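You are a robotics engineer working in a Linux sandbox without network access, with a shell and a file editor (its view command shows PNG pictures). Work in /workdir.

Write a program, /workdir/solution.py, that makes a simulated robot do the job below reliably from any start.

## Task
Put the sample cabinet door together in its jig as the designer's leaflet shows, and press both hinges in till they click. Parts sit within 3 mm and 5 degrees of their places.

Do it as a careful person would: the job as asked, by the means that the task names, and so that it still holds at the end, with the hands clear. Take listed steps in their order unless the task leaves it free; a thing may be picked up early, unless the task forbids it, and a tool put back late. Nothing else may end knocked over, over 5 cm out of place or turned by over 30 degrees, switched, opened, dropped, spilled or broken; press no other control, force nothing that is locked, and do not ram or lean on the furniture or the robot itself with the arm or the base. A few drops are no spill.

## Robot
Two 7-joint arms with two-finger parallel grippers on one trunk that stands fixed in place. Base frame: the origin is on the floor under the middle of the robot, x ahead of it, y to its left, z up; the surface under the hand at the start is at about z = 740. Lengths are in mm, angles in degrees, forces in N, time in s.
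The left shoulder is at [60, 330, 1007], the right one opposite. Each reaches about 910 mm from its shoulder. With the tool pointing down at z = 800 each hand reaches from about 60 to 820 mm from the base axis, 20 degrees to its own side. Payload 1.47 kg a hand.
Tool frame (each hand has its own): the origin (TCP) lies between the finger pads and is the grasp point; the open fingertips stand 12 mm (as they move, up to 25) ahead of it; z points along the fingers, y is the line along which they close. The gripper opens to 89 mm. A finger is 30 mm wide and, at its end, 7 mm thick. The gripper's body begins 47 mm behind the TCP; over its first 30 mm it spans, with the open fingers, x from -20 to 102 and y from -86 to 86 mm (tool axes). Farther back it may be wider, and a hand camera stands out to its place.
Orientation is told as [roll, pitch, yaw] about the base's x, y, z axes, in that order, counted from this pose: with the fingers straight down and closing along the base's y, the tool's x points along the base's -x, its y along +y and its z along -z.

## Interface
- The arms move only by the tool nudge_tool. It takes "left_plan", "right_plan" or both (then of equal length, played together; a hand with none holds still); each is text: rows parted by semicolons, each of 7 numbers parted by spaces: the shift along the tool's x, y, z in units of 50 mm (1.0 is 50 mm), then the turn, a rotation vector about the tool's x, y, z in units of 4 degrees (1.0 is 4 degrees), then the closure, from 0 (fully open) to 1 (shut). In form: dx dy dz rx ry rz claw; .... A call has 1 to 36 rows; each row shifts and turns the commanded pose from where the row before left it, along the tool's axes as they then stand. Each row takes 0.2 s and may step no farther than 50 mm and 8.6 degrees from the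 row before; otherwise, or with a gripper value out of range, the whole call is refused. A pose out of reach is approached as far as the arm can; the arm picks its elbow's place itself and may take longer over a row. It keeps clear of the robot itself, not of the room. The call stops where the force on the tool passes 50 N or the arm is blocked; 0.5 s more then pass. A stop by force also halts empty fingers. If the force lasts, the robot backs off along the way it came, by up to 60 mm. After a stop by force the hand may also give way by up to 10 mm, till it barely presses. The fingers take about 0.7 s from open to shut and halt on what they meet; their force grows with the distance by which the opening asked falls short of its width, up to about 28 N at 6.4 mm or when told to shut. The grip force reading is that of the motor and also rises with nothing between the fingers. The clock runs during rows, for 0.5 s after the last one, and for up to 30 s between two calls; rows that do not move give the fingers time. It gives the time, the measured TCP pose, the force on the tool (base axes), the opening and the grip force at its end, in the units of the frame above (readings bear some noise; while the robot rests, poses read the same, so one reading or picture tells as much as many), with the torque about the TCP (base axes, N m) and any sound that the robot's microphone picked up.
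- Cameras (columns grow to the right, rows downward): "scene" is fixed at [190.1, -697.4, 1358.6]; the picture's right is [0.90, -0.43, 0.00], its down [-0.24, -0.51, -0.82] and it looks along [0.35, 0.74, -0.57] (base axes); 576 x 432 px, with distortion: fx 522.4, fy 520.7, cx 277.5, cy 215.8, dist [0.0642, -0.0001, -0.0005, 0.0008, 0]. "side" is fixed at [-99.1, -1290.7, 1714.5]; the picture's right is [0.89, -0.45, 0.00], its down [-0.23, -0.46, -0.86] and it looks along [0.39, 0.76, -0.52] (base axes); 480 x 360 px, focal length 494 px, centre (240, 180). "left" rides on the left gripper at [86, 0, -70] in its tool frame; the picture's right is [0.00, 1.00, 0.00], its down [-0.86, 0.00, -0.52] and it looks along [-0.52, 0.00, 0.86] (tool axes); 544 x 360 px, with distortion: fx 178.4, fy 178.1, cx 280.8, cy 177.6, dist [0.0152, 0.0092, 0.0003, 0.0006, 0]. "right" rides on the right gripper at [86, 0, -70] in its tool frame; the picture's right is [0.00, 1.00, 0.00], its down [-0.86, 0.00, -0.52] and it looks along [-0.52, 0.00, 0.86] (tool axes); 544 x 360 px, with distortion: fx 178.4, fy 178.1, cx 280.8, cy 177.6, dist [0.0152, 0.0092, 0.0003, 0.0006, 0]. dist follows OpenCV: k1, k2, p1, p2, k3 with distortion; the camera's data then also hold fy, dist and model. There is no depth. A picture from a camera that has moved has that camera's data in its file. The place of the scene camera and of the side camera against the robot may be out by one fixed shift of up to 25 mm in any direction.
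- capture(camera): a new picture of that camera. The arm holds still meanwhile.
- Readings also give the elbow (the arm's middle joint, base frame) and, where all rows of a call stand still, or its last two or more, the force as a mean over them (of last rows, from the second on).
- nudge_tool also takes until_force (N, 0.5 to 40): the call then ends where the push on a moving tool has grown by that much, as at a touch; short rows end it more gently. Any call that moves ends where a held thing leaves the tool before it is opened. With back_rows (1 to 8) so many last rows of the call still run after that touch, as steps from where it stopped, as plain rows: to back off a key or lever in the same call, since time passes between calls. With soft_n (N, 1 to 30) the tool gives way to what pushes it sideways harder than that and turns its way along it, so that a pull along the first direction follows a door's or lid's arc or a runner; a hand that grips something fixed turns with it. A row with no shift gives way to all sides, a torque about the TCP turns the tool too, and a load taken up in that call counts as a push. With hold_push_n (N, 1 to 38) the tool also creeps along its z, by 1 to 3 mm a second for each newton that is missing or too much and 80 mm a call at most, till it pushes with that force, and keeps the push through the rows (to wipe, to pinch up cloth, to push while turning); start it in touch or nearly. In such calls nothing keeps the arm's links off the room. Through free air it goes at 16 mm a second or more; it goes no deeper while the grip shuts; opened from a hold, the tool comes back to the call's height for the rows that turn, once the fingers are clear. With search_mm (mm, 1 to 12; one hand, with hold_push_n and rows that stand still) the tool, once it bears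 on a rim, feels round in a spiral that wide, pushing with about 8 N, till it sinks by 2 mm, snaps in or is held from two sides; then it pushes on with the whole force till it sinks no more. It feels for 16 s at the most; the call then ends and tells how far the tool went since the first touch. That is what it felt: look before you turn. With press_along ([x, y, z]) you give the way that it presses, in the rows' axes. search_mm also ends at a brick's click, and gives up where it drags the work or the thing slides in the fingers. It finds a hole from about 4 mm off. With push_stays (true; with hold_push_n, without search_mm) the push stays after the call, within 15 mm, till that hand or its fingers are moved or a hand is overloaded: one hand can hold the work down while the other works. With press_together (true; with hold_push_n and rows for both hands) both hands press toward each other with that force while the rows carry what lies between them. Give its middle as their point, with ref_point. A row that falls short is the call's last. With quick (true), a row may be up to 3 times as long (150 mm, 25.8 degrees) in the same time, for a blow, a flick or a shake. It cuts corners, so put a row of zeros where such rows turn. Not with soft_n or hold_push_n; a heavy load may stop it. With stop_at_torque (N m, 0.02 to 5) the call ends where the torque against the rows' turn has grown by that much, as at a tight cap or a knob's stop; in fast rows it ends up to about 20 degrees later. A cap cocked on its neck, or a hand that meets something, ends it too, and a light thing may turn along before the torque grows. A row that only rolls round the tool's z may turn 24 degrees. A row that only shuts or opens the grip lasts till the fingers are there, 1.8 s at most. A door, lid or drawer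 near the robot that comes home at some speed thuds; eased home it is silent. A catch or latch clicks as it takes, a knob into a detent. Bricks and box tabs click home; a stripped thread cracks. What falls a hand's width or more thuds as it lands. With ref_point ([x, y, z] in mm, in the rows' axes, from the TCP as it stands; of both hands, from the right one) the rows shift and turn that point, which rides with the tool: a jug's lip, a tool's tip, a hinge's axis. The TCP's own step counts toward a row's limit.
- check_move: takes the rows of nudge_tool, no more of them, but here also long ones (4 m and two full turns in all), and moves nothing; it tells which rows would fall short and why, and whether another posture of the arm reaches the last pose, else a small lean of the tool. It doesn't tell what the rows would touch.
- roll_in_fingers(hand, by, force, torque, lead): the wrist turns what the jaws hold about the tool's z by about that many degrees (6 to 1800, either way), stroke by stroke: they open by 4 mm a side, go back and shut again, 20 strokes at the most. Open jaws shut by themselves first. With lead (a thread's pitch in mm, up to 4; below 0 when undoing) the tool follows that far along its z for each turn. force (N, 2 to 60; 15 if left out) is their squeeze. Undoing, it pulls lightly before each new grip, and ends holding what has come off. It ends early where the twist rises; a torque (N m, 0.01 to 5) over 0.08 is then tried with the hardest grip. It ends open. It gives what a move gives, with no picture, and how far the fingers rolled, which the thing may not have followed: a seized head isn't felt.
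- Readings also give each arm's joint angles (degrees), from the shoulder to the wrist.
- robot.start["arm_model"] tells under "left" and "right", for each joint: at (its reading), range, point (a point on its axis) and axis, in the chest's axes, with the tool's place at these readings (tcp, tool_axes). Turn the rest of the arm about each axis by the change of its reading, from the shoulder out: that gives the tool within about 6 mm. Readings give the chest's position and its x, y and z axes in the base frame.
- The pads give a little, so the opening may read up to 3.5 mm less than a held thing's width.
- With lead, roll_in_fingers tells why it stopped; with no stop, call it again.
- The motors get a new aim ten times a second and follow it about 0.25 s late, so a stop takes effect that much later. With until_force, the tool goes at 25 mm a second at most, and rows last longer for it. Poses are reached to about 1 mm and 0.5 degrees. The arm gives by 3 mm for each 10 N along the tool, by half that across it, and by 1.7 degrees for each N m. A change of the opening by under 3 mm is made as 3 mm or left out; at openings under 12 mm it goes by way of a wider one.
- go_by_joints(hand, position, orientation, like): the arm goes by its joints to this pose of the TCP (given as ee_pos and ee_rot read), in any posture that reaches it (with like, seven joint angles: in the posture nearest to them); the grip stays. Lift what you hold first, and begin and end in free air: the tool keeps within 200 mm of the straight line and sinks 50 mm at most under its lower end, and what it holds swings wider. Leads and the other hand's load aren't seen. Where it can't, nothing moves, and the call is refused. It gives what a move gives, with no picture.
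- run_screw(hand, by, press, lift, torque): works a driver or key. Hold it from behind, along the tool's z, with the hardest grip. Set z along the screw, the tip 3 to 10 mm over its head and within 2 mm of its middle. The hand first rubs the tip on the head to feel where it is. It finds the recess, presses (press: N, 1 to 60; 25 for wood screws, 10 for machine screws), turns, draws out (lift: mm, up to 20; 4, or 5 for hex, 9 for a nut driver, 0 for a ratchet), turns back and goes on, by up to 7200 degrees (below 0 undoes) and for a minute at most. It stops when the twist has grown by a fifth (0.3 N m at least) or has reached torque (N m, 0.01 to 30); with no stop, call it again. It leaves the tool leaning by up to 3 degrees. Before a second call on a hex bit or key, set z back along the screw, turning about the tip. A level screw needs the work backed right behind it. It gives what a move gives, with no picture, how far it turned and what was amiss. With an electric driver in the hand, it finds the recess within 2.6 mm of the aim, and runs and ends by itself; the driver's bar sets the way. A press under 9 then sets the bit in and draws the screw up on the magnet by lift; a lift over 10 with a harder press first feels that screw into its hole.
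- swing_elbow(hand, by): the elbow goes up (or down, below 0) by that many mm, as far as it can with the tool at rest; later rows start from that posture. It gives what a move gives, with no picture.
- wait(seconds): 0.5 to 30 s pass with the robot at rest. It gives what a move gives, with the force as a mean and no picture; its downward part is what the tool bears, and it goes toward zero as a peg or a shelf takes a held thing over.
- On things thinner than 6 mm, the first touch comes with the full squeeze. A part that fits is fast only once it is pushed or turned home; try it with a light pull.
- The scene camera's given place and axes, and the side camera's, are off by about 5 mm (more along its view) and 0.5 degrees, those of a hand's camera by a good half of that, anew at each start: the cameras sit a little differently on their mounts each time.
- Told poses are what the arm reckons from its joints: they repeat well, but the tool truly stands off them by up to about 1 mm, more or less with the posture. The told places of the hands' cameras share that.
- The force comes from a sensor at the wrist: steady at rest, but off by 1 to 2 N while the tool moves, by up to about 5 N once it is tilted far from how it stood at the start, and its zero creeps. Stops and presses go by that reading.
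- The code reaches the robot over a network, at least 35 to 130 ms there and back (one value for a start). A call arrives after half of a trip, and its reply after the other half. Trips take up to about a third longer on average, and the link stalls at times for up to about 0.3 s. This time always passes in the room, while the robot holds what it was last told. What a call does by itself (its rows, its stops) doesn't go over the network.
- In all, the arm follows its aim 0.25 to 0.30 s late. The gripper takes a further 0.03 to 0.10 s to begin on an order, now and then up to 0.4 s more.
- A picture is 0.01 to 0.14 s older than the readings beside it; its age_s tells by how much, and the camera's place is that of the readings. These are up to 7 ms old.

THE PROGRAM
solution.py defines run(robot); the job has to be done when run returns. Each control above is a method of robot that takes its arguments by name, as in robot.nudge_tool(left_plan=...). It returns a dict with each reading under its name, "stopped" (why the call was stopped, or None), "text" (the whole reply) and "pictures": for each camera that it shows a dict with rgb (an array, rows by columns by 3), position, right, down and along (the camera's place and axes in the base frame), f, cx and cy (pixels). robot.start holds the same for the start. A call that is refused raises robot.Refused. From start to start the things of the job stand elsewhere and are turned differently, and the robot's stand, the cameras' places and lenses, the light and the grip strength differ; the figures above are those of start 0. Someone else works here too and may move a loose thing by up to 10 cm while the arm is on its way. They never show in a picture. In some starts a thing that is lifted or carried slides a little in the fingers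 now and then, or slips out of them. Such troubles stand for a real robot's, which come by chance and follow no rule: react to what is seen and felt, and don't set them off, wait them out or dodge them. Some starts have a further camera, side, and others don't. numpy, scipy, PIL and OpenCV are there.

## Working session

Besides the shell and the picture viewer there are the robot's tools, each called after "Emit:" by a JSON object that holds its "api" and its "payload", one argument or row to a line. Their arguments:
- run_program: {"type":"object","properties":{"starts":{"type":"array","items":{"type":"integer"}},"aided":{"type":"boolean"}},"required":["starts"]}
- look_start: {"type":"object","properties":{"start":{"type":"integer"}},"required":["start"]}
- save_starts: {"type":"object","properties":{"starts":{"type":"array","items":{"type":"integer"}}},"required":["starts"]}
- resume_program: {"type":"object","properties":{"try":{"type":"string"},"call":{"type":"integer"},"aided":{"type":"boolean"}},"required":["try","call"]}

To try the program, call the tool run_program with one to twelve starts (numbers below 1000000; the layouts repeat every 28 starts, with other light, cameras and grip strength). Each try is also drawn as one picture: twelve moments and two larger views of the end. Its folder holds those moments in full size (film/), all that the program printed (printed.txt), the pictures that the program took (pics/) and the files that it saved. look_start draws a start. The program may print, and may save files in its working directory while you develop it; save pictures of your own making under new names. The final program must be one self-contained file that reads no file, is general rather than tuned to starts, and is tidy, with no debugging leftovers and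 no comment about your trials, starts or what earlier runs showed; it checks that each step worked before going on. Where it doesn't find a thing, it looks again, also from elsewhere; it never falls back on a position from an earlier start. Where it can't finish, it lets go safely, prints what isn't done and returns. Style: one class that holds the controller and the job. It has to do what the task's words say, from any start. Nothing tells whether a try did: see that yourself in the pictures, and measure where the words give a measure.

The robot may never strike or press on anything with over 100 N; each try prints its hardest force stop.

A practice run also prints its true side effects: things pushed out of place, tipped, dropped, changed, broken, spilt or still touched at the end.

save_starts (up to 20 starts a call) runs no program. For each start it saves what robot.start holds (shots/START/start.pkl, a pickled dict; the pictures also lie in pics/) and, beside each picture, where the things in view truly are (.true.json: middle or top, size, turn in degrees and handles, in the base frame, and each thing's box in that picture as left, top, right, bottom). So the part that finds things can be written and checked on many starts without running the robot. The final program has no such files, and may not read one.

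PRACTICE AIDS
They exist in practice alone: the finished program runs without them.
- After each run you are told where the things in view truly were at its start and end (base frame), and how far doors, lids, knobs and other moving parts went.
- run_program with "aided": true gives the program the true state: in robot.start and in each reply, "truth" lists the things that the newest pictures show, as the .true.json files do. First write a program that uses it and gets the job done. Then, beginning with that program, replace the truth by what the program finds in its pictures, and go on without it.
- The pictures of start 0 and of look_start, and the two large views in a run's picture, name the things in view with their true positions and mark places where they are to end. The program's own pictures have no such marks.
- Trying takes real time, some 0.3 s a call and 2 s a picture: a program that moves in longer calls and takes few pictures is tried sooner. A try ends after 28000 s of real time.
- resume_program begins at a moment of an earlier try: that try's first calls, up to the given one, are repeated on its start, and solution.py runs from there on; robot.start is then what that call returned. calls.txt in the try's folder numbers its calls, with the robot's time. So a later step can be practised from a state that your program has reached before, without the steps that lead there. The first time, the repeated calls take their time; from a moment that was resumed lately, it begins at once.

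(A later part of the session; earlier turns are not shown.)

```bash
cd /workdir && cat src/g_grips.py src/h_seats.py src/m_control.py
```

```text
# ---------------------------------------------------------------------------------------- grips

FINGER_PLAY = 12.0
APPROACH, LIFT, HOVER = 80.0, 60.0, 30.0
SKEWS = ([(0, 0)], [(15, 0), (-15, 0), (30, 0), (-30, 0), (0, 4), (0, 7), (0, 10)])
# Shifts along and across a part and turns about the vertical to try where it lands on a ledge.
DODGES = {"rail": [(x, y, 0) for x, y in ((2, 0), (-2, 0), (0, 2), (0, -2), (4, 0), (-4, 0))],
          "slat": [(1.3, 0, 0), (-1.3, 0, 0), (0, 0, 0.8), (0, 0, -0.8), (2.5, 0, 0), (-2.5, 0, 0),
                   (1.3, 1.5, 0.8), (-1.3, -1.5, 0.8), (1.3, -1.5, -0.8), (-1.3, 1.5, -0.8)],
          "hinge stile": [(1.3, 0, 0), (-1.3, 0, 0), (0, 0, 0.5), (0, 0, -0.5), (0, 2, 0), (0, -2, 0),
                          (2.6, 0, 0), (-2.6, 0, 0)],
          "hinge": [(x, y, 0) for x, y in ((1.5, 0), (-1.5, 0), (0, 1.5), (0, -1.5))]}
# How far short of its seat a part may be let go, with the cost of that, and the push that seats it.
SHORTS = {"slat": ((0, 0), (6, 1.5), (12, 3), (20, 4), (32, 5), (50, 6), (75, 7)), "hinge": ((8, 0),)}
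PUSHES = {"rail": 12, "slat": 8, "hinge stile": 20, "hinge": 40}
# Shifts along the tool's x and z and turns about its y by which a part may have slid.
SLIDES = [(0, 0, 0), (5, 0, 0), (-5, 0, 0), (0, 6, 0), (0, 0, 8), (0, 0, -8), (0, 12, 0),
          (12, 0, 0), (-12, 0, 0), (0, 0, 18), (0, 0, -18)]
DEAR = 10.0
MOST_MOVES, MOST_SETBACKS = 80, 18


def make_grips(shape, closing):
    """Tool poses in the part's frame that pinch it along one of its axes, and their costs."""
    half = box_parts(shape.solids[0])[2]
    width, axis = 2 * half[closing], np.eye(3)[closing]
    short, long = sorted({0, 1, 2} - {closing}, key=lambda index: half[index])
    half = half.clip(max=90)

    def grid(short_ticks, long_ticks):
        return np.array([u * np.eye(3)[short] + v * np.eye(3)[long]
                         for u in short_ticks for v in long_ticks])

    touch, play, angles = half[[short, long]], half[[short, long]] - (2, 0), range(0, 360, 10)
    if shape is HINGE and closing == 2:
        touch, play, angles = (4, 4), (5, 12), (90,)
    elif shape is HINGE:
        touch[0] = 0.5
    face = grid(np.linspace(-1, 1, 12) * touch[0], np.linspace(-1, 1, 45) * touch[1])
    tips = grid(np.linspace(-1, 1, 11) * play[0], np.linspace(-1, 1, 13) * play[1])
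    along = np.eye(3)[long]
    turns = np.array([turn(axis, angle) @ pose(rotation=np.c_[side * np.cross(axis, along), side * axis, along])
                      for angle in angles for side in (-1, 1)])
    tools = (np.array([pose(tip) for tip in tips])[:, None] @ turns).reshape(-1, 4, 4)
    local = apply(inverse(tools), face)
    touching = (np.abs(local[..., 0]) < 13.5) & (local[..., 2] < -1.5) & (local[..., 2] > -36)
    counts = touching.sum(1)
    centres = touching @ face / counts.clip(1)[:, None]
    tools = tools @ shift(z=-fingertip(width))
    body = np.concatenate([gripper_boxes(width)[4:], gripper_boxes(width + FINGER_PLAY)[4:]])
    good = (counts > 0.3 * counts.max()) & (box_gaps(tools[:, None] @ body, 0, shape.solids).min(1) > 5)
    good &= box_gaps(tools[:, None] @ gripper_boxes(width)[4:6], 0, shape.solids).min(1) > 3
    costs = counts.max() / counts.clip(1) + ((centres / (25, 25, 45)) ** 2).sum(1)
    return SimpleNamespace(width=width, tools=tools[good], centres=centres[good], costs=costs[good])


GRIPS = {shape.name: [make_grips(shape, axis) for axis in axes]
         for shape, axes in ((RAIL, (1, 0)), (SLAT, (0, 2)), (STILE, (0,)), (HINGE, (1, 2)))}


def room_costs(tools, opening, sweeps, obstacles):
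    """Grows as the gripper, swept from each tool pose, comes near obstacles; infinite at a touch."""
    solids, costs = gripper_boxes(opening), np.zeros(len(tools))
    sweeps = np.broadcast_to(sweeps, (len(tools), 3))
    for pieces, least, enough, scale in ((solids[:4], 1.4, 3.5, 2), (solids[4:], 4, 12.0, 6)):
        live = np.flatnonzero(np.isfinite(costs))
        gaps = box_gaps(tools[live, None] @ pieces, sweeps[live, None], obstacles, enough).min(1)
        costs[live] += np.where(gaps > least, ((enough - gaps) / scale) ** 2, np.inf)
    return costs


def make_goal(frame, cost=0.0, seat=None, short=0.0):
    """A pose at which to let go of a part: on the board, or in a seat and short of its end."""
    return SimpleNamespace(frame=shift(z=short) @ frame, home=frame, cost=cost, seat=seat, short=short,
                           depth=0.0 if seat is None else seat.depth - short)


def cheapest(plans):
    return min((plan for plan in plans if plan is not None), key=lambda plan: plan.cost, default=None)


# ---------------------------------------------------------------------------------- the leaflet

SHOULDER = STILE_HEIGHT + RAIL_LENGTH
DOOR_TOP = SHOULDER + STILE_HEIGHT
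HINGE_PROUD = 17.0
STILE_SEAT = shift(z=SHOULDER + STILE_HEIGHT / 2)


def make_seat(step, name, shape, kind, frame, mouth, guide, lead=0.0):
    """A part's place in the jig's frame.

    The part enters at the height of the mouth, after passing between other parts for the length
    of the lead. The guide is what a camera sees of the mouth.
    """
    foot = apply(frame @ shape.solids, -Z)[:, 2].min()
    return SimpleNamespace(step=step, name=name, shape=shape, kind=kind, frame=frame, guide=guide,
                           lead=lead, mouth=np.r_[frame[:2, 3], mouth], depth=mouth - foot + lead)


def rail_seat(name, kind, y):
    frame = shift(0, y, STILE_HEIGHT + RAIL_LENGTH / 2) @ turn(Z, 180 * (y > 0))
    return make_seat(0, name, RAIL, kind, frame, STILE_HEIGHT, JIG)


def rail_tops(places):
    edges = np.r_[box_edges(RAIL_BODY, True), TENON_EDGES[TENON_EDGES[:, 0, 2] > 0]].reshape(-1, 3)
    frames = [shift(0, y, SHOULDER - RAIL_LENGTH / 2) for y in places]
    return make_shape(NO_BOXES, [apply(frame, edges).reshape(-1, 2, 3) for frame in frames], 3)


def slat_seat(row, kind, side):
    frame = shift(0, side * RAIL_PITCH / 2, STILE_HEIGHT - GROOVE_DEPTH + 40 * row - 20)
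    return make_seat(row, f"the {kind} slat of row {row}", SLAT, kind, frame, SHOULDER,
                     rail_tops((0, side * RAIL_PITCH)), TENON_LENGTH)


def hinge_seat(name, y):
    guide = make_shape(NO_BOXES, [box_edges(STILE_SEAT @ STILE_BODY, True), ring(7.0) + (0, y, DOOR_TOP)], 4)
    return make_seat(5, name, HINGE, "hinge", shift(0, y, DOOR_TOP + HINGE_PROUD - HINGE_LENGTH / 2), DOOR_TOP, guide)


SEATS = [rail_seat("the middle rail", "middle", 0), rail_seat("the left end rail", "end", RAIL_PITCH),
         rail_seat("the right end rail", "end", -RAIL_PITCH),
         *[slat_seat(row, kind, side) for row in (1, 2, 3) for kind, side in (("teal", 1), ("cream", -1))],
         make_seat(4, "the hinge stile", STILE, "stile", STILE_SEAT, SHOULDER + TENON_LENGTH,
                   rail_tops((-RAIL_PITCH, 0, RAIL_PITCH))),
         hinge_seat("the left hinge", 130), hinge_seat("the right hinge", -130)]
LAST_STEP = {seat.shape.name: seat.step for seat in SEATS}


# ------------------------------------------------------------------------------------ the robot

# Where each hand looks in the jig's frame: x, y, the tool's yaw and the camera's distance.
SURVEY = {"left": [(0, 60, 10, 260), (0, 150, 90, 220), (0, 260, 180, 260), (0, 80, 270, 220)],
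          "right": [(80, -120, -10, 260), (70, -330, -10, 260), (-130, -300, -10, 260),
                    (0, -320, -90, 260), (110, -300, 180, 260), (110, -60, 180, 260),
                    (-120, -100, 180, 260), (0, -150, 90, 260)]}
# The room that is left to the leaflet and the loose parts until they have been seen.
UNSEEN = np.array([shift(235, 0, -9) @ turn(Y, 28) @ box((0, 20), 260, (0, 320)),
                   box(240, (-450, 400), (0, 100))])
# Where to look for a part that the survey has not shown.
SEARCH = {"left": [(x, y, None, 240) for y in (420, 230, 40) for x in (-180, 130)],
          "right": [(x, y, None, 240) for y in (-420, -250, -80) for x in (-180, 130)]}


class DoorAssembler:
    """Moves the arms, keeps track of the parts and builds the door."""

    def __init__(self, robot):
        self.robot = robot
        self.reading = robot.start
        self.arms = {hand: arm_model(robot.start["arm_model"][hand], robot.start["chest position"],
                                     hand == "left") for hand in HANDS}
        self.closure = dict.fromkeys(HANDS, 0.0)
        self.aims = dict.fromkeys(HANDS)
        self.held = dict.fromkeys(HANDS)
        self.mounts = dict.fromkeys(HANDS, CAMERA_MOUNT)
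        self.gains = dict.fromkeys(HANDS, np.ones(3, np.float32))
        self.random = np.random.default_rng(0)
        self.trails = {hand: [] for hand in HANDS}
        self.rests = dict.fromkeys(HANDS)
        self.working = None
        self.failed_grasps = []
        self.clicked = False
        self.jig = None
        self.leaflet = NO_BOXES
        self.unseen = NO_BOXES
        self.parts = []
        self.views = []

    # ---- readings and plain moves

    def tool(self, hand):
        angles = Rotation.from_euler("xyz", self.reading[f"{hand}_ee_rot"], degrees=True)
        return pose(self.reading[f"{hand}_ee_pos"], angles.as_matrix() @ TOOL_DOWN)

    def joints(self, hand):
        return np.array(self.reading[f"{hand}_joint angles"], float)

    def opening(self, hand):
        return self.reading[f"{hand}_opening"]

    def force(self, hand):
        return np.array(self.reading[f"{hand}_wrist_force"], float)

    def aim(self, hand):
        """The pose that the arm was last sent to, which its rows start from."""
        aim, give = self.aims[hand], 8 + 1.5 * np.linalg.norm(self.force(hand))
        return self.tool(hand) if aim is None or apart(aim, self.tool(hand))[0] > give else aim

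    def nudge(self, hand, rows, **options):
        """Plays rows of shift (mm) and turn (degrees) in tool axes; tells if the call stopped."""
        rows, aim = np.array(rows, float), self.aim(hand)
        plan = ";".join(" ".join(f"{value:.5f}" for value in (*row[:3] / 50, *row[3:] / 4,
                                                              self.closure[hand])) for row in rows)
        self.reading = self.robot.nudge_tool(**{f"{hand}_plan": plan}, **options)
        for row in rows:
            aim = twisted(aim, np.r_[row[:3], np.radians(row[3:])])
        self.aims[hand] = None if self.reading["stopped"] else aim
        self.clicked |= any(sound in self.reading["text"] for sound in ("snap", "click"))
        return bool(self.reading["stopped"])

    def slide(self, hand, target, step=20.0, **options):
        """Goes straight to the target in rows of at most step mm; tells if the call stopped."""
        twist = twist_between(self.aim(hand), target)
        count = int(min(36, 1 + max(np.linalg.norm(twist[:3]) / step,
                                    np.degrees(np.linalg.norm(twist[3:])) / 4)))
        rows = [np.r_[Rotation.from_rotvec(twist[3:] * row / count).inv().apply(twist[:3]),
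                      np.degrees(twist[3:])] / count for row in range(count)]
        return self.nudge(hand, rows, **options)

    def set_opening(self, hand, opening):
        closure = float(np.clip(1 - opening / FULL_OPENING, 0, 1))
        if closure != self.closure[hand]:
            self.closure[hand] = closure
            self.nudge(hand, np.zeros((1, 6)))

    # ---- keeping clear

    def fixtures(self):
        return self.jig @ np.concatenate([JIG.solids, RACKS])

    def part_solids(self, without=None):
        return np.concatenate([NO_BOXES] + [part.pose @ part.shape.solids for part in self.parts
                                            if part is not without and part.hand is None])

    def obstacles(self, without=None):
        return np.concatenate([self.jig @ ROOM, TRUNK, self.fixtures(), self.leaflet,
                               self.unseen, self.part_solids(without)])

    def hand_solids(self, hand):
        """The gripper and what it holds, in the tool's frame."""
        solids, part = gripper_boxes(self.opening(hand)), self.held[hand]
        return solids if part is None else np.concatenate([solids, part.grip @ part.shape.solids])

    def other_arm(self, hand):
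        """The balls and boxes of the other arm, as it will stand while this one works."""
        other = other_hand(hand)
        arm, joints = self.arms[other], self.joints(other)
        if self.working == other and not self.held[other] and self.rests[other] is not None:
            joints = self.rests[other]
        return link_balls(arm, joints[None])[0], tool_poses(arm, joints[None]) @ self.hand_solids(other)

    def arm_clearance(self, hand, joints, obstacles):
        """For each posture, how near the links come to the obstacles and to the other arm."""
        balls, radii = link_balls(self.arms[hand], joints)[:, 3:], LINK_BALLS[3:, 4]
        others, other_gripper = self.other_arm(hand)
        gaps = np.linalg.norm(balls[:, :, None] - others, axis=-1) - LINK_BALLS[:, 4] - 10
        distances = box_distance(balls, np.concatenate([obstacles, other_gripper]), 100)
        return (np.minimum(distances, gaps.min(2)) - radii).min(1)

    def path_clearance(self, hand, joints, obstacles, gripper=None):
        """The same for the whole arm with its gripper and load."""
        arm, (others, other_gripper) = self.arms[hand], self.other_arm(hand)
        skin = box_skin(self.hand_solids(hand) if gripper is None else gripper, 20)
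        skin = apply(tool_poses(arm, joints), skin)
        balls = np.concatenate([link_balls(arm, joints)[:, :15], others[None].repeat(len(joints), 0)], 1)
        gaps = (np.linalg.norm(skin[:, ::7, None] - balls[:, None], axis=-1)
                - np.r_[LINK_BALLS[:15, 4], LINK_BALLS[:, 4]] - 10)
        return np.min([box_distance(skin, np.concatenate([obstacles, other_gripper]), 40).min(1),
                       gaps.min((1, 2)), self.arm_clearance(hand, joints, obstacles)], axis=0)

    def posture_costs(self, hand, joints, obstacles):
        room = self.arm_clearance(hand, joints, obstacles)
        return np.where(room > 12, posture_cost(self.arms[hand], joints) + ((35 - room).clip(0) / 15) ** 2, np.inf)

    def postures(self, hand, targets, obstacles, travel=0.0):
        """For each tool pose the best clear posture and its cost, infinite where there is none."""
        arm, targets = self.arms[hand], np.asarray(targets)
        best, costs = np.zeros((len(targets), 7)), np.full(len(targets), np.inf)
        near = np.flatnonzero(within_reach(arm, targets))
        if len(near):
            seeds = posture_seeds(arm, targets[near])
            seeds = np.concatenate([seeds, np.tile(self.joints(hand), (len(near), 1, 1))], 1)
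            joints, arrived = solve_joints(arm, targets[near].repeat(seeds.shape[1], 0),
                                           seeds.reshape(-1, 7))
            cost = np.where(arrived, travel * np.abs(joints - self.joints(hand)).max(1) / 100, np.inf)
            if arrived.any():
                cost[arrived] += self.posture_costs(hand, joints[arrived], obstacles)
            cost = cost.reshape(len(near), -1)
            best[near] = joints.reshape(len(near), -1, 7)[np.arange(len(near)), cost.argmin(1)]
            costs[near] = cost.min(1)
        return best, costs

    def carrying_costs(self, hand, joints):
        """A load is best carried low and over the board."""
        if not self.held[hand]:
            return np.zeros(len(joints))
        points = tool_poses(self.arms[hand], joints)[:, :3, 3]
        return box_distance(points, (self.jig @ BOARD @ box(0.8, 0.9, (0, 30)))[None], 1000).clip(0) / 3

    def route(self, hand, goal, margin):
        """Postures that lead to the goal on straight joint moves that keep the margin, or None."""
        arm, obstacles = self.arms[hand], self.obstacles()
        ends = np.array([self.joints(hand), goal])
        at_ends = self.path_clearance(hand, ends, obstacles)
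        checked = {}
        if at_ends[1] < 1:
            return None

        def clear(first, second):
            path = np.linspace(first, second, 3 + int(np.abs(second - first).max() / 3))
            away = np.abs(path[:, None] - ends).max(2)
            wanted = np.minimum(margin, (at_ends - 1.5 + 0.5 * (away - 2).clip(0)).min(1))
            return (self.path_clearance(hand, path, obstacles) > wanted).all()

        if clear(*ends):
            return [goal]
        tools = tool_poses(arm, ends)
        lifted = [shift(-back, 0, height) @ tools @ shift(z=-away) for back, height, away in (
            (0, 60, 0), (0, 0, 70), (40, 130, 0), (0, 90, 60), (100, 220, 0))]
        raised, arrived = solve_joints(arm, np.concatenate(lifted), np.tile(ends, (len(lifted), 1)))
        nodes = np.concatenate([ends, raised[arrived], np.reshape(self.trails[hand][-8:], (-1, 7))])
        for spread in (0.5, 1, 1.5, 2):
            first, second = nodes[self.random.integers(len(nodes), size=(2, 120))]
            samples = first + (second - first) * self.random.normal(0.5, 0.5, (120, 7)).clip(0, 1)
            samples += spread * self.random.normal(0, (15, 20, 10, 20, 30, 25, 10), samples.shape)
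            samples = samples.clip(arm.range[:, 0] + 8, arm.range[:, 1] - 8)
            samples = samples[self.path_clearance(hand, samples, obstacles) > margin + 8]
            nodes = np.r_[nodes, samples[np.argsort(self.carrying_costs(hand, samples), kind="stable")[:30]]]
            tolls = self.carrying_costs(hand, nodes)
            lengths = 15 + tolls[:, None] + tolls + np.linalg.norm((nodes[:, None] - nodes) * JOINT_WEIGHTS, axis=-1)
            for _ in range(80):
                for edge in (edge for edge, free in checked.items() if not free):
                    lengths[edge] = lengths[edge[::-1]] = np.inf
                onward = dijkstra(lengths, indices=1, return_predecessors=True)[1]
                if onward[0] < 0:
                    break
                path = [0]
                while path[-1] != 1:
                    edge = (path[-1], onward[path[-1]])
                    if edge not in checked:
                        checked[edge] = clear(*nodes[list(edge)])
                    if not checked[edge]:
                        break
                    path.append(edge[1])
                else:
                    return list(nodes[path[1:]])
        return None

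    def swing(self, hand, goal, splits=3):
        """One straight joint move, halved while it is long or the robot refuses it."""
        start = self.joints(hand)
        if np.abs(goal - start)[:6].max() < 50 or not splits:
            target = tool_poses(self.arms[hand], goal[None])[0]
            angles = Rotation.from_matrix(target[:3, :3] @ TOOL_DOWN).as_euler("xyz", degrees=True)
            try:
                self.reading = self.robot.go_by_joints(
                    hand=hand, position=target[:3, 3].tolist(), orientation=angles.tolist(),
                    like=goal.tolist())
                self.aims[hand] = None if self.reading["stopped"] else target
                self.trails[hand].append(goal)
                return not self.reading["stopped"]
            except self.robot.Refused:
                if not splits:
                    return False
        return self.swing(hand, (start + goal) / 2, splits - 1) and self.swing(hand, goal, splits - 1)

    def withdraw(self, hand, opening=None):
        """Backs the hand out of a tight place on the straight way that leaves it most room.

        Tells if the fingers then have room to go to the opening.
        """
        tool, obstacles, lengths = self.aim(hand), self.obstacles(), np.arange(0, 201, 8.0)
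        needed = None if opening is None else gripper_sweep(self.opening(hand), opening)
        if self.path_clearance(hand, self.joints(hand)[None], obstacles, needed)[0] > 15:
            return True
        ways = []
        for way in unit([Z, Z - tool[:3, 2], -tool[:3, 2], Z - X]):
            tools = np.array([pose(way * length) @ tool for length in lengths])
            joints, arrived = solve_joints(self.arms[hand], tools, np.tile(self.joints(hand), (len(tools), 1)))
            room = np.where(arrived, self.path_clearance(hand, joints, obstacles), -99)
            gained = room if needed is None else self.path_clearance(hand, joints, obstacles, needed)
            merit = gained.clip(max=24) - 6 * (room[0] - np.minimum.accumulate(room)) - lengths / 40
            ways.append((merit.max(), gained[merit.argmax()], tools[merit.argmax()]))
        _, gained, target = max(ways, key=lambda way: way[0])
        if apart(tool, target)[0] > 1 and self.slide(hand, target, 10):
            return False
        return gained > 3

    def travel(self, hand, goal):
        """Takes the arm to a posture through free air; tells if it arrived."""
        self.withdraw(hand)
        route = self.route(hand, goal, 22) or self.route(hand, goal, 10)
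        return route is not None and all(self.swing(hand, posture) for posture in route)

    def reach_any(self, hand, targets, penalties=0.0):
        """Goes to the most convenient of the tool poses and gives its index, or None."""
        obstacles = self.obstacles()
        joints, costs = self.postures(hand, targets, obstacles, travel=1.0)
        costs = np.where(self.path_clearance(hand, joints, obstacles) > 12, costs + penalties, np.inf)
        for index in np.argsort(costs)[:4]:
            if np.isfinite(costs[index]) and self.travel(hand, joints[index]):
                return index
        return None

    def park(self, hand):
        """Takes the arm up and out of the other one's way; tells if it got there."""
        sign = self.arms[hand].sign
        rests = [shift(x, -y * sign, z) @ turn(Z, -yaw * sign) @ pose(rotation=TOOL_DOWN)
                 for x, y, z in ((290, 300, 1180), (330, 260, 1160)) for yaw in range(45, 320, 45)]
        if self.reach_any(hand, rests) is None:
            return False
        self.rests[hand] = self.joints(hand)
        return True

    def make_ready(self, hand, opening):
        """Parks the other arm and sets the fingers where they have room; tells if that worked."""
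        other = other_hand(hand)
        if not self.held[other]:
            if self.working != hand:
                self.working = other
                if not self.park(other):
                    return False
            self.working = hand
        if abs(opening - self.opening(hand)) > 2:
            if not (self.withdraw(hand, opening) or self.park(hand)):
                return False
            self.set_opening(hand, opening)
        return True

    # ---- looking

    def view_of(self, hand, picture):
        view = make_view(picture, hand, self.tool(hand), self.mounts[hand], self.opening(hand))
        view.image *= self.gains[hand]
        return view

    def snap(self, hand):
        return self.view_of(hand, self.robot.capture(camera=hand)["pictures"][hand])

    def look_at(self, hand, point, distance, yaws, leans=(0, 15, 30)):
        """A picture of the point with the tool at one of the yaws, leaning out as need be."""
        outward = unit(np.cross(Z, point - self.arms[hand].points[0]))
        choices = list(itertools.product(yaws, leans, (0, 50, 100)))
        targets = [pose(point) @ turn(outward, -lean) @ turn(Z, yaw) @ pose(rotation=TOOL_DOWN)
                   @ pose(-apply(CAMERA_MOUNT, unit((0, -0.3, 1)) * (distance + farther)))
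                   for yaw, lean, farther in choices]
        if self.reach_any(hand, targets, np.dot(choices, (0, 0.1, 0.06))) is None:
            return None
        return self.snap(hand)

    def survey(self, places, unseen):
        """Pictures of the places, first by one hand and then by the other, clear of the unseen."""
        views, self.unseen = [], self.jig @ unseen
        for hand in HANDS[::-1] if self.working == "right" else HANDS:
            for x, y, yaw, distance in places[hand] if self.make_ready(hand, FULL_OPENING) else ():
                yaws = self.random.uniform(0, 360, 3) if yaw is None else [yaw, yaw - 20, yaw + 20]
                views.append(self.look_at(hand, apply(self.jig, (x, y, 20)), distance, yaws))
        self.unseen = NO_BOXES
        return [view for view in views if view is not None]

    def glance(self):
        """Pictures that show the board, taken from where the hands start; the wrists roll if need be."""
        views = [self.view_of(hand, self.reading["pictures"][hand]) for hand in HANDS]
        for _ in range(3):
            if support(views, JIG, find_board(views), NO_BOXES)[0] > JIG_SHOWN:
                return views
            for hand in HANDS:
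                self.swing(hand, self.joints(hand) - 70 * np.sign(self.arms[hand].at[6]) * np.eye(7)[6])
                views.append(self.snap(hand))
        return views

    def find_jig(self):
        """Finds the jig and the leaflet and calibrates the cameras; gives the pictures taken."""
        views = self.glance()
        for _ in range(2):
            self.jig = find_board(views)
            views += self.survey(SURVEY, UNSEEN)
            self.jig, self.mounts = calibrate(views, JIG, self.jig, NO_BOXES)
            if support(views, JIG, self.jig, NO_BOXES)[0] > JIG_SHOWN:
                break
        else:
            raise LookupError("the jig is not to be seen")
        white = apply(self.jig, [(x, y, STILE_HEIGHT) for x in (-8, 8) for y in range(-190, 191, 10)])
        for hand in HANDS:
            own = [view for view in views if view.hand == hand]
            self.gains[hand] = 200 / usual(colour_samples(own, white, self.jig @ JIG.solids))
            for view in own:
                view.image *= self.gains[hand]
        self.leaflet = find_leaflet(views, self.jig) @ LEAFLET.solids
        return views
```

```bash
cd /workdir && cat src/n_plan.py src/o_handle.py src/p_job.py
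```

```text
    # ---- planning

    def reach_costs(self, hand, tools, ways):
        """What it costs the arm to stand at each tool pose and to go the ways from it."""
        arm, obstacles = self.arms[hand], self.obstacles()
        keys = np.c_[tools[:, :3, 3] / 25, tools[:, :3, 1:3].reshape(-1, 6) * 10].round()
        _, chosen, spread = np.unique(keys + 0.0, axis=0, return_index=True, return_inverse=True)
        joints, costs = self.postures(hand, tools[chosen], obstacles)
        for way in ways:
            live = np.flatnonzero(np.isfinite(costs))
            if len(live):
                moved, arrived = solve_joints(arm, way(tools[chosen[live]]), joints[live], 20)
                costs[live] = np.where(arrived, np.maximum(costs[live], self.posture_costs(
                    hand, moved, obstacles)), np.inf)
        return costs[spread.ravel()], joints[spread.ravel()]

    def pick_options(self, hand, part, frame, grips, skews):
        """The tool poses, opening and costs of the grips on the part, for each skew of the hand.

        A skewed hand is yawed or leans outward; as it closes, the part turns to suit it.
        """
        obstacles, frames, options = self.obstacles(without=part), [frame], []
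        if part.shape is HINGE:
            level = levelled(frame, 2)
            level = min(level, level @ turn(Z, 90), key=lambda spun: abs(spun[2, 1]))
            spins = range(0, 180, 30) if abs(frame[2, 2]) > 0.7 else (0, 15, -15)
            spins = range(0, 360, 15) if grips.width == HINGE_LENGTH else spins
            frames = [level @ turn(Z, spin) for spin in spins]
        for start, (yaw, lean) in itertools.product(frames, skews):
            tools, pivots = start @ grips.tools, apply(start, grips.centres)
            pivots[:, 2] = start[2, 3] - np.abs((start @ part.shape.solids[0])[2, :3]).sum()
            outward = unit(np.cross(pivots - self.arms[hand].points[0], Z))
            turns = Rotation.from_rotvec(yaw * Z + lean * outward, degrees=True).as_matrix()
            tools[:, :3, 3] = pivots + np.einsum("nij,nj->ni", turns, tools[:, :3, 3] - pivots)
            tools[:, :3, :3] = turns @ tools[:, :3, :3]
            opening = min(FULL_OPENING, grips.width / np.cos(np.radians(yaw)) + FINGER_PLAY
                          + 40 * np.tan(np.radians(abs(yaw) + lean)))
            costs = (yaw / 15) ** 2 + (lean / 3) ** 2 + (tools[:, 2, 1] / 0.5) ** 2
            costs[tools[:, 2, 2] > 0.2] = np.inf
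            for failed in self.failed_grasps:
                costs += 3 * np.exp(-(((tools - failed)[:, :3] / (0.3, 0.3, 0.3, 20)) ** 2).sum((1, 2)))
            live = np.flatnonzero(np.isfinite(costs))
            costs[live] += room_costs(tools[live], opening, -APPROACH * tools[live, :3, 2], obstacles)
            live = np.flatnonzero(np.isfinite(costs))
            costs[live] += room_costs(tools[live], grips.width, LIFT * Z, obstacles) / 2
            live = np.flatnonzero(np.isfinite(costs))
            lifted = (tools[live] @ inverse(grips.tools[live]))[:, None] @ shrunk(part.shape.solids, 3)
            costs[live] += np.where(box_gaps(lifted, LIFT * Z, obstacles, 1.0).min(1) > 0, 0, 10)
            options.append(SimpleNamespace(tools=tools, costs=costs, opening=opening))
        return options

    def place_options(self, part, goals, grips, wanted):
        """For each goal, the tool poses that bring the part there in the wanted grips, and costs."""
        obstacles, options = self.obstacles(without=part), []
        loose = np.concatenate([NO_BOXES] + [other.pose @ other.shape.solids for other in self.loose(part)])
        for goal in goals:
            tools = goal.frame @ grips.tools
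            free = box_gaps(goal.home @ part.shape.solids, (goal.depth + goal.short) * Z, loose).min() > 0
            costs = np.where(wanted & free & (tools[:, 2, 2] < 0.3), goal.cost, np.inf)
            live = np.flatnonzero(np.isfinite(costs))
            costs[live] += room_costs(tools[live], grips.width + FINGER_PLAY, (goal.depth + HOVER) * Z,
                                      obstacles)
            if goal.seat is not None:
                sight = unit(apply(tools, CAMERA_MOUNT[:3, 3]) + (goal.depth + 5) * Z
                             - apply(self.jig, goal.seat.mouth))
                costs += ((0.6 - sight[:, 2]).clip(0) / 0.15) ** 2
            options.append(SimpleNamespace(tools=tools, costs=costs, goal=goal))
        return options

    def add_reach(self, hand, options, wanted, ways, before=None):
        """Each wanted grip's best option once the arm's reach is counted: cost, index, posture."""
        costs = np.where(wanted, [option.costs for option in options], np.inf)
        joints, live = np.zeros(costs.shape + (7,)), np.isfinite(costs)
        if live.any():
            tools = np.array([option.tools for option in options])[live]
            extra, joints[live] = self.reach_costs(hand, tools, ways)
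            costs[live] += extra
        if before is not None:
            costs += np.abs(joints - before).max(-1) / 200
        best, each = costs.argmin(0), np.arange(costs.shape[1])
        return costs[best, each], best, joints[best, each]

    def plans(self, hand, part, frame, goals, skews):
        """The best way, for each kind of grip, to take the part from the frame to one of the goals."""
        rise = max(goal.depth for goal in goals) + HOVER
        for grips in GRIPS[part.shape.name]:
            picks = self.pick_options(hand, part, frame, grips, skews)
            wanted = np.isfinite([pick.costs for pick in picks]).any(0)
            places = self.place_options(part, goals, grips, wanted)
            wanted &= np.isfinite([place.costs for place in places]).any(0)
            pick_costs, pick, pick_joints = self.add_reach(hand, picks, wanted, (
                lambda tools: tools @ shift(z=-APPROACH), lambda tools: shift(z=LIFT) @ tools))
            place_costs, place, place_joints = self.add_reach(hand, places, np.isfinite(pick_costs), (
                lambda tools: shift(z=rise) @ tools,), pick_joints)
            costs = grips.costs + pick_costs + place_costs
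            best = costs.argmin()
            if np.isfinite(costs[best]):
                yield SimpleNamespace(
                    hand=hand, part=part, cost=costs[best], width=grips.width,
                    grip=inverse(grips.tools[best]), opening=picks[pick[best]].opening,
                    grasp=picks[pick[best]].tools[best], pick_joints=pick_joints[best],
                    goal=places[place[best]].goal, place_joints=place_joints[best],
                    detail=(grips.costs[best], pick_costs[best], place_costs[best]))

    def hands_for(self, point):
        return sorted(HANDS, key=lambda hand: np.linalg.norm(point - self.arms[hand].points[0]))

    def direct_plan(self, part, goals):
        """The cheapest way to a goal in one grip; harder ways are tried only while it is dear."""
        found = []
        for skews, hand in itertools.product(SKEWS if goals else (), self.hands_for(part.pose[:3, 3])):
            found += self.plans(hand, part, part.pose, goals, skews)
            if found and cheapest(found).cost < min(goal.cost for goal in goals) + 6:
                break
        return cheapest(found)

    def cramping(self, part):
        """What stands on the board beside this part, with the room that hands need by the door."""
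        return np.concatenate([self.fixtures(), self.leaflet, self.part_solids(without=part),
                               [self.jig @ box(50, 215, (0, DOOR_TOP))]])

    def open_ways(self, part):
        """Level shifts that the part is free to make, those that lead to most room first."""
        solids, shoulder = part.pose @ part.shape.solids, self.arms[self.hands_for(part.pose[:3, 3])[0]].points[0]
        ways = np.array([apply(turn(Z, heading), length * X) for heading in range(0, 360, 15) for length in (30, 55, 80)])
        movers = np.tile(shift(z=1) @ shrunk(solids, 3), (len(ways), 1, 1, 1))
        ways = ways[(box_gaps(movers, ways[:, None], self.obstacles(without=part), 1.0).min(1) > 0)
                    & on_table(self.jig, part.pose[:3, 3] + 2 * ways)]
        points = box_skin(solids[:1], 25) + ways[:, None]
        room = box_distance(points, self.cramping(part), 40.0).mean(1) if len(ways) else 0
        reach = np.linalg.norm((part.pose[:3, 3] + ways - shoulder)[:, :2], axis=1)
        merit = room - ((reach - 500) / 50) ** 2 + 10 * over_board(self.jig, points).mean(1)
        return ways[np.argsort(self.random.uniform(0, 4, len(ways)) - merit)]

    def resting_places(self, hand, part):
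        """For each heading, a free and handy place where the part could lie on the board."""
        shape, shoulder = part.shape, self.arms[hand].points[0]
        flat = np.eye(4) if shape is STILE else turn(Y, 90)
        extent = np.abs((flat @ shape.solids)[:, :3]).sum(2).max(0)
        spots = np.array([shift(x, y, extent[2]) for x in range(-160, 181, 15) for y in range(-380, 381, 15)])
        obstacles = self.cramping(part)
        for yaw in range(0, 360, 30):
            frames = self.jig @ spots @ turn(Z, yaw)
            corners = apply(frames, list(itertools.product(*zip(extent * 0.7, extent * -0.7))))
            room = box_gaps(frames @ box(*extent), LIFT * Z, obstacles, 45.0)
            reach = np.linalg.norm(frames[:, :2, 3] - shoulder[:2], axis=1)
            costs = ((45 - room) / 15) ** 2 + ((reach - 500) / 100) ** 2
            costs[(room < 10) | ~over_board(self.jig, corners).all(1)] = np.inf
            if np.isfinite(costs.min()):
                yield frames[costs.argmin()] @ flat

    def staging_plan(self, part, goals, then):
        """A move to a place from which the part gets to a goal, as things will then stand."""
        for hand in self.hands_for(part.pose[:3, 3]):
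            stops = []
            for frame in self.resting_places(hand, part):
                onward = cheapest(then.plans(hand, part, frame, goals, SKEWS[0]))
                if onward is not None and onward.cost < DEAR - 1:
                    stops += [make_goal(frame @ same, cost=onward.cost + 3) for same in part.shape.symmetries]
            plan = self.direct_plan(part, stops)
            if plan is not None:
                return plan
        return None

    def plan(self, part, goals):
        """The next move of the part: to a goal, or else to a place from which it can get there."""
        direct = self.direct_plan(part, goals)
        if not goals or (direct is not None and direct.cost < DEAR):
            return direct
        return cheapest([direct, self.staging_plan(part, goals, self)])

    def clearing_plan(self, part, goals):
        """A move that takes away a loose part that lies near this one or near its goals."""
        cramped = np.concatenate([frame @ part.shape.solids for frame in [part.pose] + [goal.home for goal in goals]])
        gaps = [(box_gaps(cramped, LIFT * Z, other.pose @ other.shape.solids, 40.0).min(), other)
                for other in self.loose(part)]
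        for gap, other in sorted(gaps, key=lambda pair: pair[0]):
            if gap < 30:
                places = self.resting_places(self.hands_for(other.pose[:3, 3])[0], other)
                plan = self.direct_plan(other, [make_goal(frame @ same) for frame in places
                                                for same in other.shape.symmetries])
                if plan is not None:
                    return plan
        return None

    def foreseen(self, part):
        """The seat that the part would get last, and a copy of the assembler as things then stand."""
        last = [seat for seat in SEATS if seat.kind == self.reading_of(part)[0]
                and (seat.shape is not RAIL or any(seat is empty for empty in self.empty_seats()))][-1]
        then = copy.copy(self)
        then.parts = [other for other in self.loose() if other is part or LAST_STEP[other.shape.name] > last.step] + [
            SimpleNamespace(shape=seat.shape, pose=self.jig @ seat.frame, seat=seat, hand=None)
            for seat in SEATS if seat.step <= last.step and seat is not last]
        return last, then

    # ---- keeping track of the parts

    def screens(self, without=None):
        return np.concatenate([self.jig @ ROOM[:2], shift(x=10) @ self.leaflet, self.fixtures(),
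                               self.part_solids(without)])

    def loose(self, without=None):
        return [part for part in self.parts if not (part.seat or part.hand or part is without)]

    def look_from(self, points, direction, hands=None, in_the_way=NO_BOXES, nearest=140):
        """A close picture that shows the points from about that direction, or None."""
        middle, screens = np.mean(points, 0), np.concatenate([self.screens(), in_the_way])
        sights = unit(unit(direction) + 0.45 * self.random.uniform(-1, 1, (24, 3)))
        eyes = middle + sights * nearest * self.random.uniform(1, 1.65, (24, 1))
        eyes = [eye for eye in eyes if eye[2] > middle[2] + 30
                and hidden(eye, points, screens, -0.5).mean() < 0.35]
        for hand in hands or self.hands_for(middle) if eyes else ():
            outward = unit(np.cross(middle - self.arms[hand].points[0], Z))
            turns = [turn(outward, lean) @ turn(Z, yaw) @ pose(rotation=TOOL_DOWN) @ pose(-CAMERA_MOUNT[:3, 3])
                     for lean in (0, 20, 40) for yaw in range(0, 360, 30)]
            tools = np.array([pose(eye) @ lean for eye in eyes for lean in turns])
            local = apply(inverse(tools), points)
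            flat = apply(inverse(CAMERA_MOUNT), local.reshape(-1, 3))
            shown = ((np.abs(flat[:, :2]) < flat[:, 2:] * (1.2, 0.85)).all(1)
                     & ~hidden(CAMERA_MOUNT[:3, 3], local.reshape(-1, 3), gripper_boxes(FULL_OPENING)[:-2], 2))
            tools = tools[shown.reshape(len(tools), -1).all(1)]
            tools = tools[box_gaps(tools[:, None] @ gripper_sweep(FULL_OPENING, 0), 0, self.obstacles(), 16.0).min(1) > 15]
            if len(tools) and self.make_ready(hand, FULL_OPENING):
                offsets = apply(tools, CAMERA_MOUNT[:3, 3]) - middle
                if self.reach_any(hand, tools, np.linalg.norm(offsets, axis=1) / 30
                                  + 5 * np.linalg.norm(unit(offsets) - unit(direction), axis=1)) is not None:
                    return self.snap(hand)
        return None

    def refit(self, part, views, slack, reaches=(4, 3, 2, 2)):
        """The part's pose as the views show it, and how well they bear it out."""
        views, screens = views_for(part.shape, views), self.screens(without=part)
        frame = fit_pose(views, part.shape, part.pose, screens, slack, reaches)
        score = support(views, part.shape, frame, screens, 1.5)[0]
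        return lying_flat(frame, self.jig) if part.shape is HINGE else frame, score

    def fit_grip(self, part, views, slides, slack):
        """The held part's likeliest pose from each of the slides in the fingers, and its support."""
        shape, screens, tool = part.shape, self.screens(), self.tool(part.hand)
        raw = views[-1]
        views, closing = views_for(shape, views), np.abs(part.grip[1, :3])
        slack = (0.4 + np.multiply(slack[0], 1 - closing), 0.3 + slack[1] * closing)
        fits = [fit_pose(views, shape, tool @ shift(x, 0, z) @ turn(Y, angle) @ part.grip, screens, slack,
                         (8, 5, 3, 2)) for x, z, angle in slides]
        scores = [support(views, shape, fit, screens)[0] + 0.05 * (not any(slide))
                  for fit, slide in zip(fits, slides)]
        frame = fits[np.argmax(scores)]
        self.note("grip%d" % len(views), max(scores), twist_between(tool @ part.grip, frame) * (1, 1, 1, 57, 57, 57), self.truth(part, frame), view=raw, part=part, frame=frame)
        return frame, max(scores)

    def check_grip(self, part, view, doubtful=False):
        """Measures how the part sits in the fingers; tells if the pictures show it there.

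        The hand's own camera sees a slat edge on and can only tell where it ends. If the part
        seems to have slid, the other hand's camera looks at it from the side.
        """
        shape, believed = part.shape, self.held_pose(part)
        edge_on = shape is SLAT and abs(part.grip[1, 0]) > 0.7
        if edge_on:
            paint = usual(body_colour([view], shape, believed, NO_BOXES))
            painted = SimpleNamespace(**{**vars(view), "paint": paint if paint.any() else None})
            frame, score = self.fit_grip(part, [painted], SLIDES[:1], ((0, 4, 0), 0))
        else:
            frame, score = self.fit_grip(part, [view], SLIDES[:7], (5, 6))
        corners = box_edges(shape.solids[0]).reshape(-1, 3)

        def moved():
            return np.linalg.norm(apply(frame, corners) - apply(believed, corners), axis=1).max()

        if doubtful or score < 0.3 or moved() > 3.5:
            beside = self.look_at_load(part)
            if beside is not None:
                frame, score = self.fit_grip(part, [view, beside], SLIDES, (6, 8))
            doubtful = moved() > 2
        if not doubtful and (edge_on or shape is HINGE):
            frame = believed
        if score < 0.3:
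            return False
        part.pose, part.grip = frame, inverse(view.tool) @ frame
        self.study(part, [view])
        view.gripper = np.concatenate([view.gripper, frame @ shape.solids])
        return True

    def look_at_load(self, part):
        """A picture of the held part from the side, taken by the other hand, or None."""
        tool, watcher = self.tool(part.hand), other_hand(part.hand)
        gripper = tool @ gripper_boxes(self.opening(part.hand))
        points = apply(self.held_pose(part) @ part.shape.solids[0], list(itertools.product((-1, 1), repeat=3)))
        toward = unit((self.arms[watcher].points[0] - tool[:3, 3]) * (1, 1, 0))
        side = tool[:3, 1] * np.sign(tool[:3, 1] @ toward)
        view = self.look_from(points, side + 0.5 * toward + 0.6 * Z, [watcher], gripper, 180)
        if view is not None:
            view.gripper = np.concatenate([view.gripper, gripper])
        self.park(watcher)
        return view

    def sight(self, seat, views):
        """The jig's pose that lays the seat's mouth on the pictures; None if it is not there."""
        built = [inverse(self.jig) @ part.pose @ part.shape.screens for part in self.parts if part.seat]
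        loose = [part.pose @ part.shape.solids for part in self.loose()]
        guide = SimpleNamespace(outline=seat.guide.outline, screens=np.concatenate([JIG.solids, *built]))
        screens = np.concatenate([NO_BOXES, *loose])
        jig = fit_pose(views, guide, self.jig, screens, ((1.5, 1.5, 0.5), (0.05, 0.05, 0.2)), (4, 3, 2, 2))
        score, count = support(views, guide, jig, screens)
        self.note("sight", score, count, apply(jig, seat.mouth) - apply(self.jig, seat.mouth), np.degrees(twist_between(self.jig, jig)[5]), view=views[-1], shapes=[(guide, jig)])
        if count < 12:
            return self.jig
        return jig if score > 0.35 else None

    def shows(self, part, views):
        return self.refit(part, views, (1, 0.7), (3, 2))[1] > 0.4

    def look_in_seat(self, seat, views):
        """The pose of a part that sits in the seat or is on its way in, or None."""
        shape, screens = seat.shape, self.screens()
        views = views_for(shape, nearest_views(views, apply(self.jig, seat.mouth), 6))
        frames = [shift(z=height) @ self.jig @ seat.frame for height in np.arange(0, seat.depth + 2, 3)]
        frame = max(frames, key=lambda guess: support(views, shape, guess, screens, 2.0)[0])
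        frame = fit_pose(views, shape, frame, screens, (2, 2), (3, 2, 2))
        self.note("in seat", seat.name, likelihood(views, shape, frame, screens))
        return frame if likelihood(views, shape, frame, screens) > SURE else None

    def take_stock(self, views):
        """Finds all the parts in the views; what was learnt of those that have not moved is kept."""
        known, self.views = [part for part in self.parts if not part.refuted], views
        gone = [part.seat.step for part in known if part.seat and part.shape.name in (RAIL.name, STILE.name)
                and not self.shows(part, views)]
        self.parts = [part for part in known if part.seat and part.seat.step < min(gone, default=99)]
        for seat in self.open_seats() if known else ():
            self.add_part(seat.shape, self.look_in_seat(seat, views), known)
        for shape in (STILE, SLAT, RAIL, HINGE):
            expected = [part.pose for part in known if part.shape is shape]
            for frame in find_parts(views, shape, self.missing(shape), self.jig, self.screens(),
                                    expected or self.jig @ RACK_PLACES[:6 * (shape is SLAT)]):
                self.add_part(shape, frame, known)
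        for part in self.loose():
            if not part.signs.any():
                self.study(part, views)
        self.note("stock", [(part.shape.name, part.pose[:3, 3].round(), part.signs) for part in self.parts if not part.seat])

    def add_part(self, shape, frame, known):
        if frame is not None:
            signs = [part.signs for part in known if part.shape is shape
                     and np.all(np.less(apart(part.pose, frame), (5, 10)))]
            self.parts.append(SimpleNamespace(
                shape=shape, pose=lying_flat(frame, self.jig) if shape is HINGE else frame,
                views=nearest_views(self.views, frame[:3, 3], 3), signs=sum(signs[:1], np.zeros(2)),
                hand=None, grip=None, width=None, seat=None, pressed=False, handy=False, refuted=False))

    def missing(self, shape):
        return sum(seat.shape is shape for seat in SEATS) - sum(part.shape is shape for part in self.parts)

    def empty_seats(self):
        filled = {part.seat.name for part in self.parts if part.seat}
        return [seat for seat in SEATS if seat.name not in filled]

    def open_seats(self):
        """The empty seats of the first step that is not finished."""
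        empty = self.empty_seats()
        return [seat for seat in empty if seat.step == empty[0].step]

    def study(self, part, views):
        """Adds up what the views tell of the part's colour, its grooves or its screw."""
        screens = self.screens(without=part)
        if part.shape is SLAT:
            teal = usual(warmth(body_colour(views, SLAT, part.pose, screens))) < TEAL
            part.signs += (-1, 1)[int(teal)]
        elif part.shape is HINGE:
            part.signs += sum(screw_signs(view, part.pose, screens) for view in views)
        elif part.shape is RAIL:
            for view in views:
                trust = np.clip((support([view], RAIL, part.pose, screens)[0] - 0.45) / 0.25, 0, 1)
                part.signs += trust * groove_signs(view, part.pose, screens)

    def reading_of(self, part):
        """The part's kind, the turn that sets its frame the right way round, and how sure that is."""
        if part.shape is SLAT:
            return "teal" if part.signs[0] > 0 else "cream", np.eye(4), np.inf
        if part.shape is STILE:
            return "stile", np.eye(4), np.inf
        if part.shape is HINGE:
            return "hinge", turn(Y, 180 * (part.signs[0] > part.signs[1])), 0.6 * np.ptp(part.signs)
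        wanted = [seat.kind for seat in self.empty_seats() if seat.shape is RAIL]
        signs = [part.signs] + [other.signs.clip(-2, 2) for other in self.loose(part) if other.shape is RAIL]
        signs += [np.zeros(2)] * (len(wanted) - len(signs))
        grooves = np.array([(1, 1), (-1, 1), (1, -1)]) / 2
        scores = np.full(3, -np.inf)
        for kinds in itertools.product(range(3), repeat=len(signs)):
            if kinds.count(0) == wanted.count("middle"):
                scores[kinds[0]] = max(scores[kinds[0]], (grooves[list(kinds)] * signs).sum())
        best = scores.argmax()
        return "end" if best else "middle", turn(Z, 180 * (best == 2)), np.ptp(np.sort(scores)[1:])

    def examine(self, part, both=False):
        """Looks at a rail's sides or a hinge's ends till it is clear which is which, or both are seen."""
        for index in np.tile(np.argsort(np.abs(part.signs)), 2):
            if (abs(part.signs[index]) / 2 if both else self.reading_of(part)[2]) > CERTAIN:
                continue
            side = 2 * index - 1
            if part.shape is RAIL:
                points, normal = [(x, side * 23, z) for x in (-5, 5) for z in (-30, 0, 30)], side * Y
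            else:
                points, normal = [(x, y, side * 17) for x in (-3, 3) for y in (-3, 3)], side * Z
            view = self.look_from(apply(part.pose, points), part.pose[:3, :3] @ normal + 0.8 * Z)
            if view is not None:
                frame, score = self.refit(part, part.views + [view], (1.5, 2))
                if score > LIKELY:
                    part.pose, part.views = frame, part.views + [view]
                    self.study(part, [view])
                self.note("examine", side, score, part.signs, view=view, part=part, frame=frame)
```

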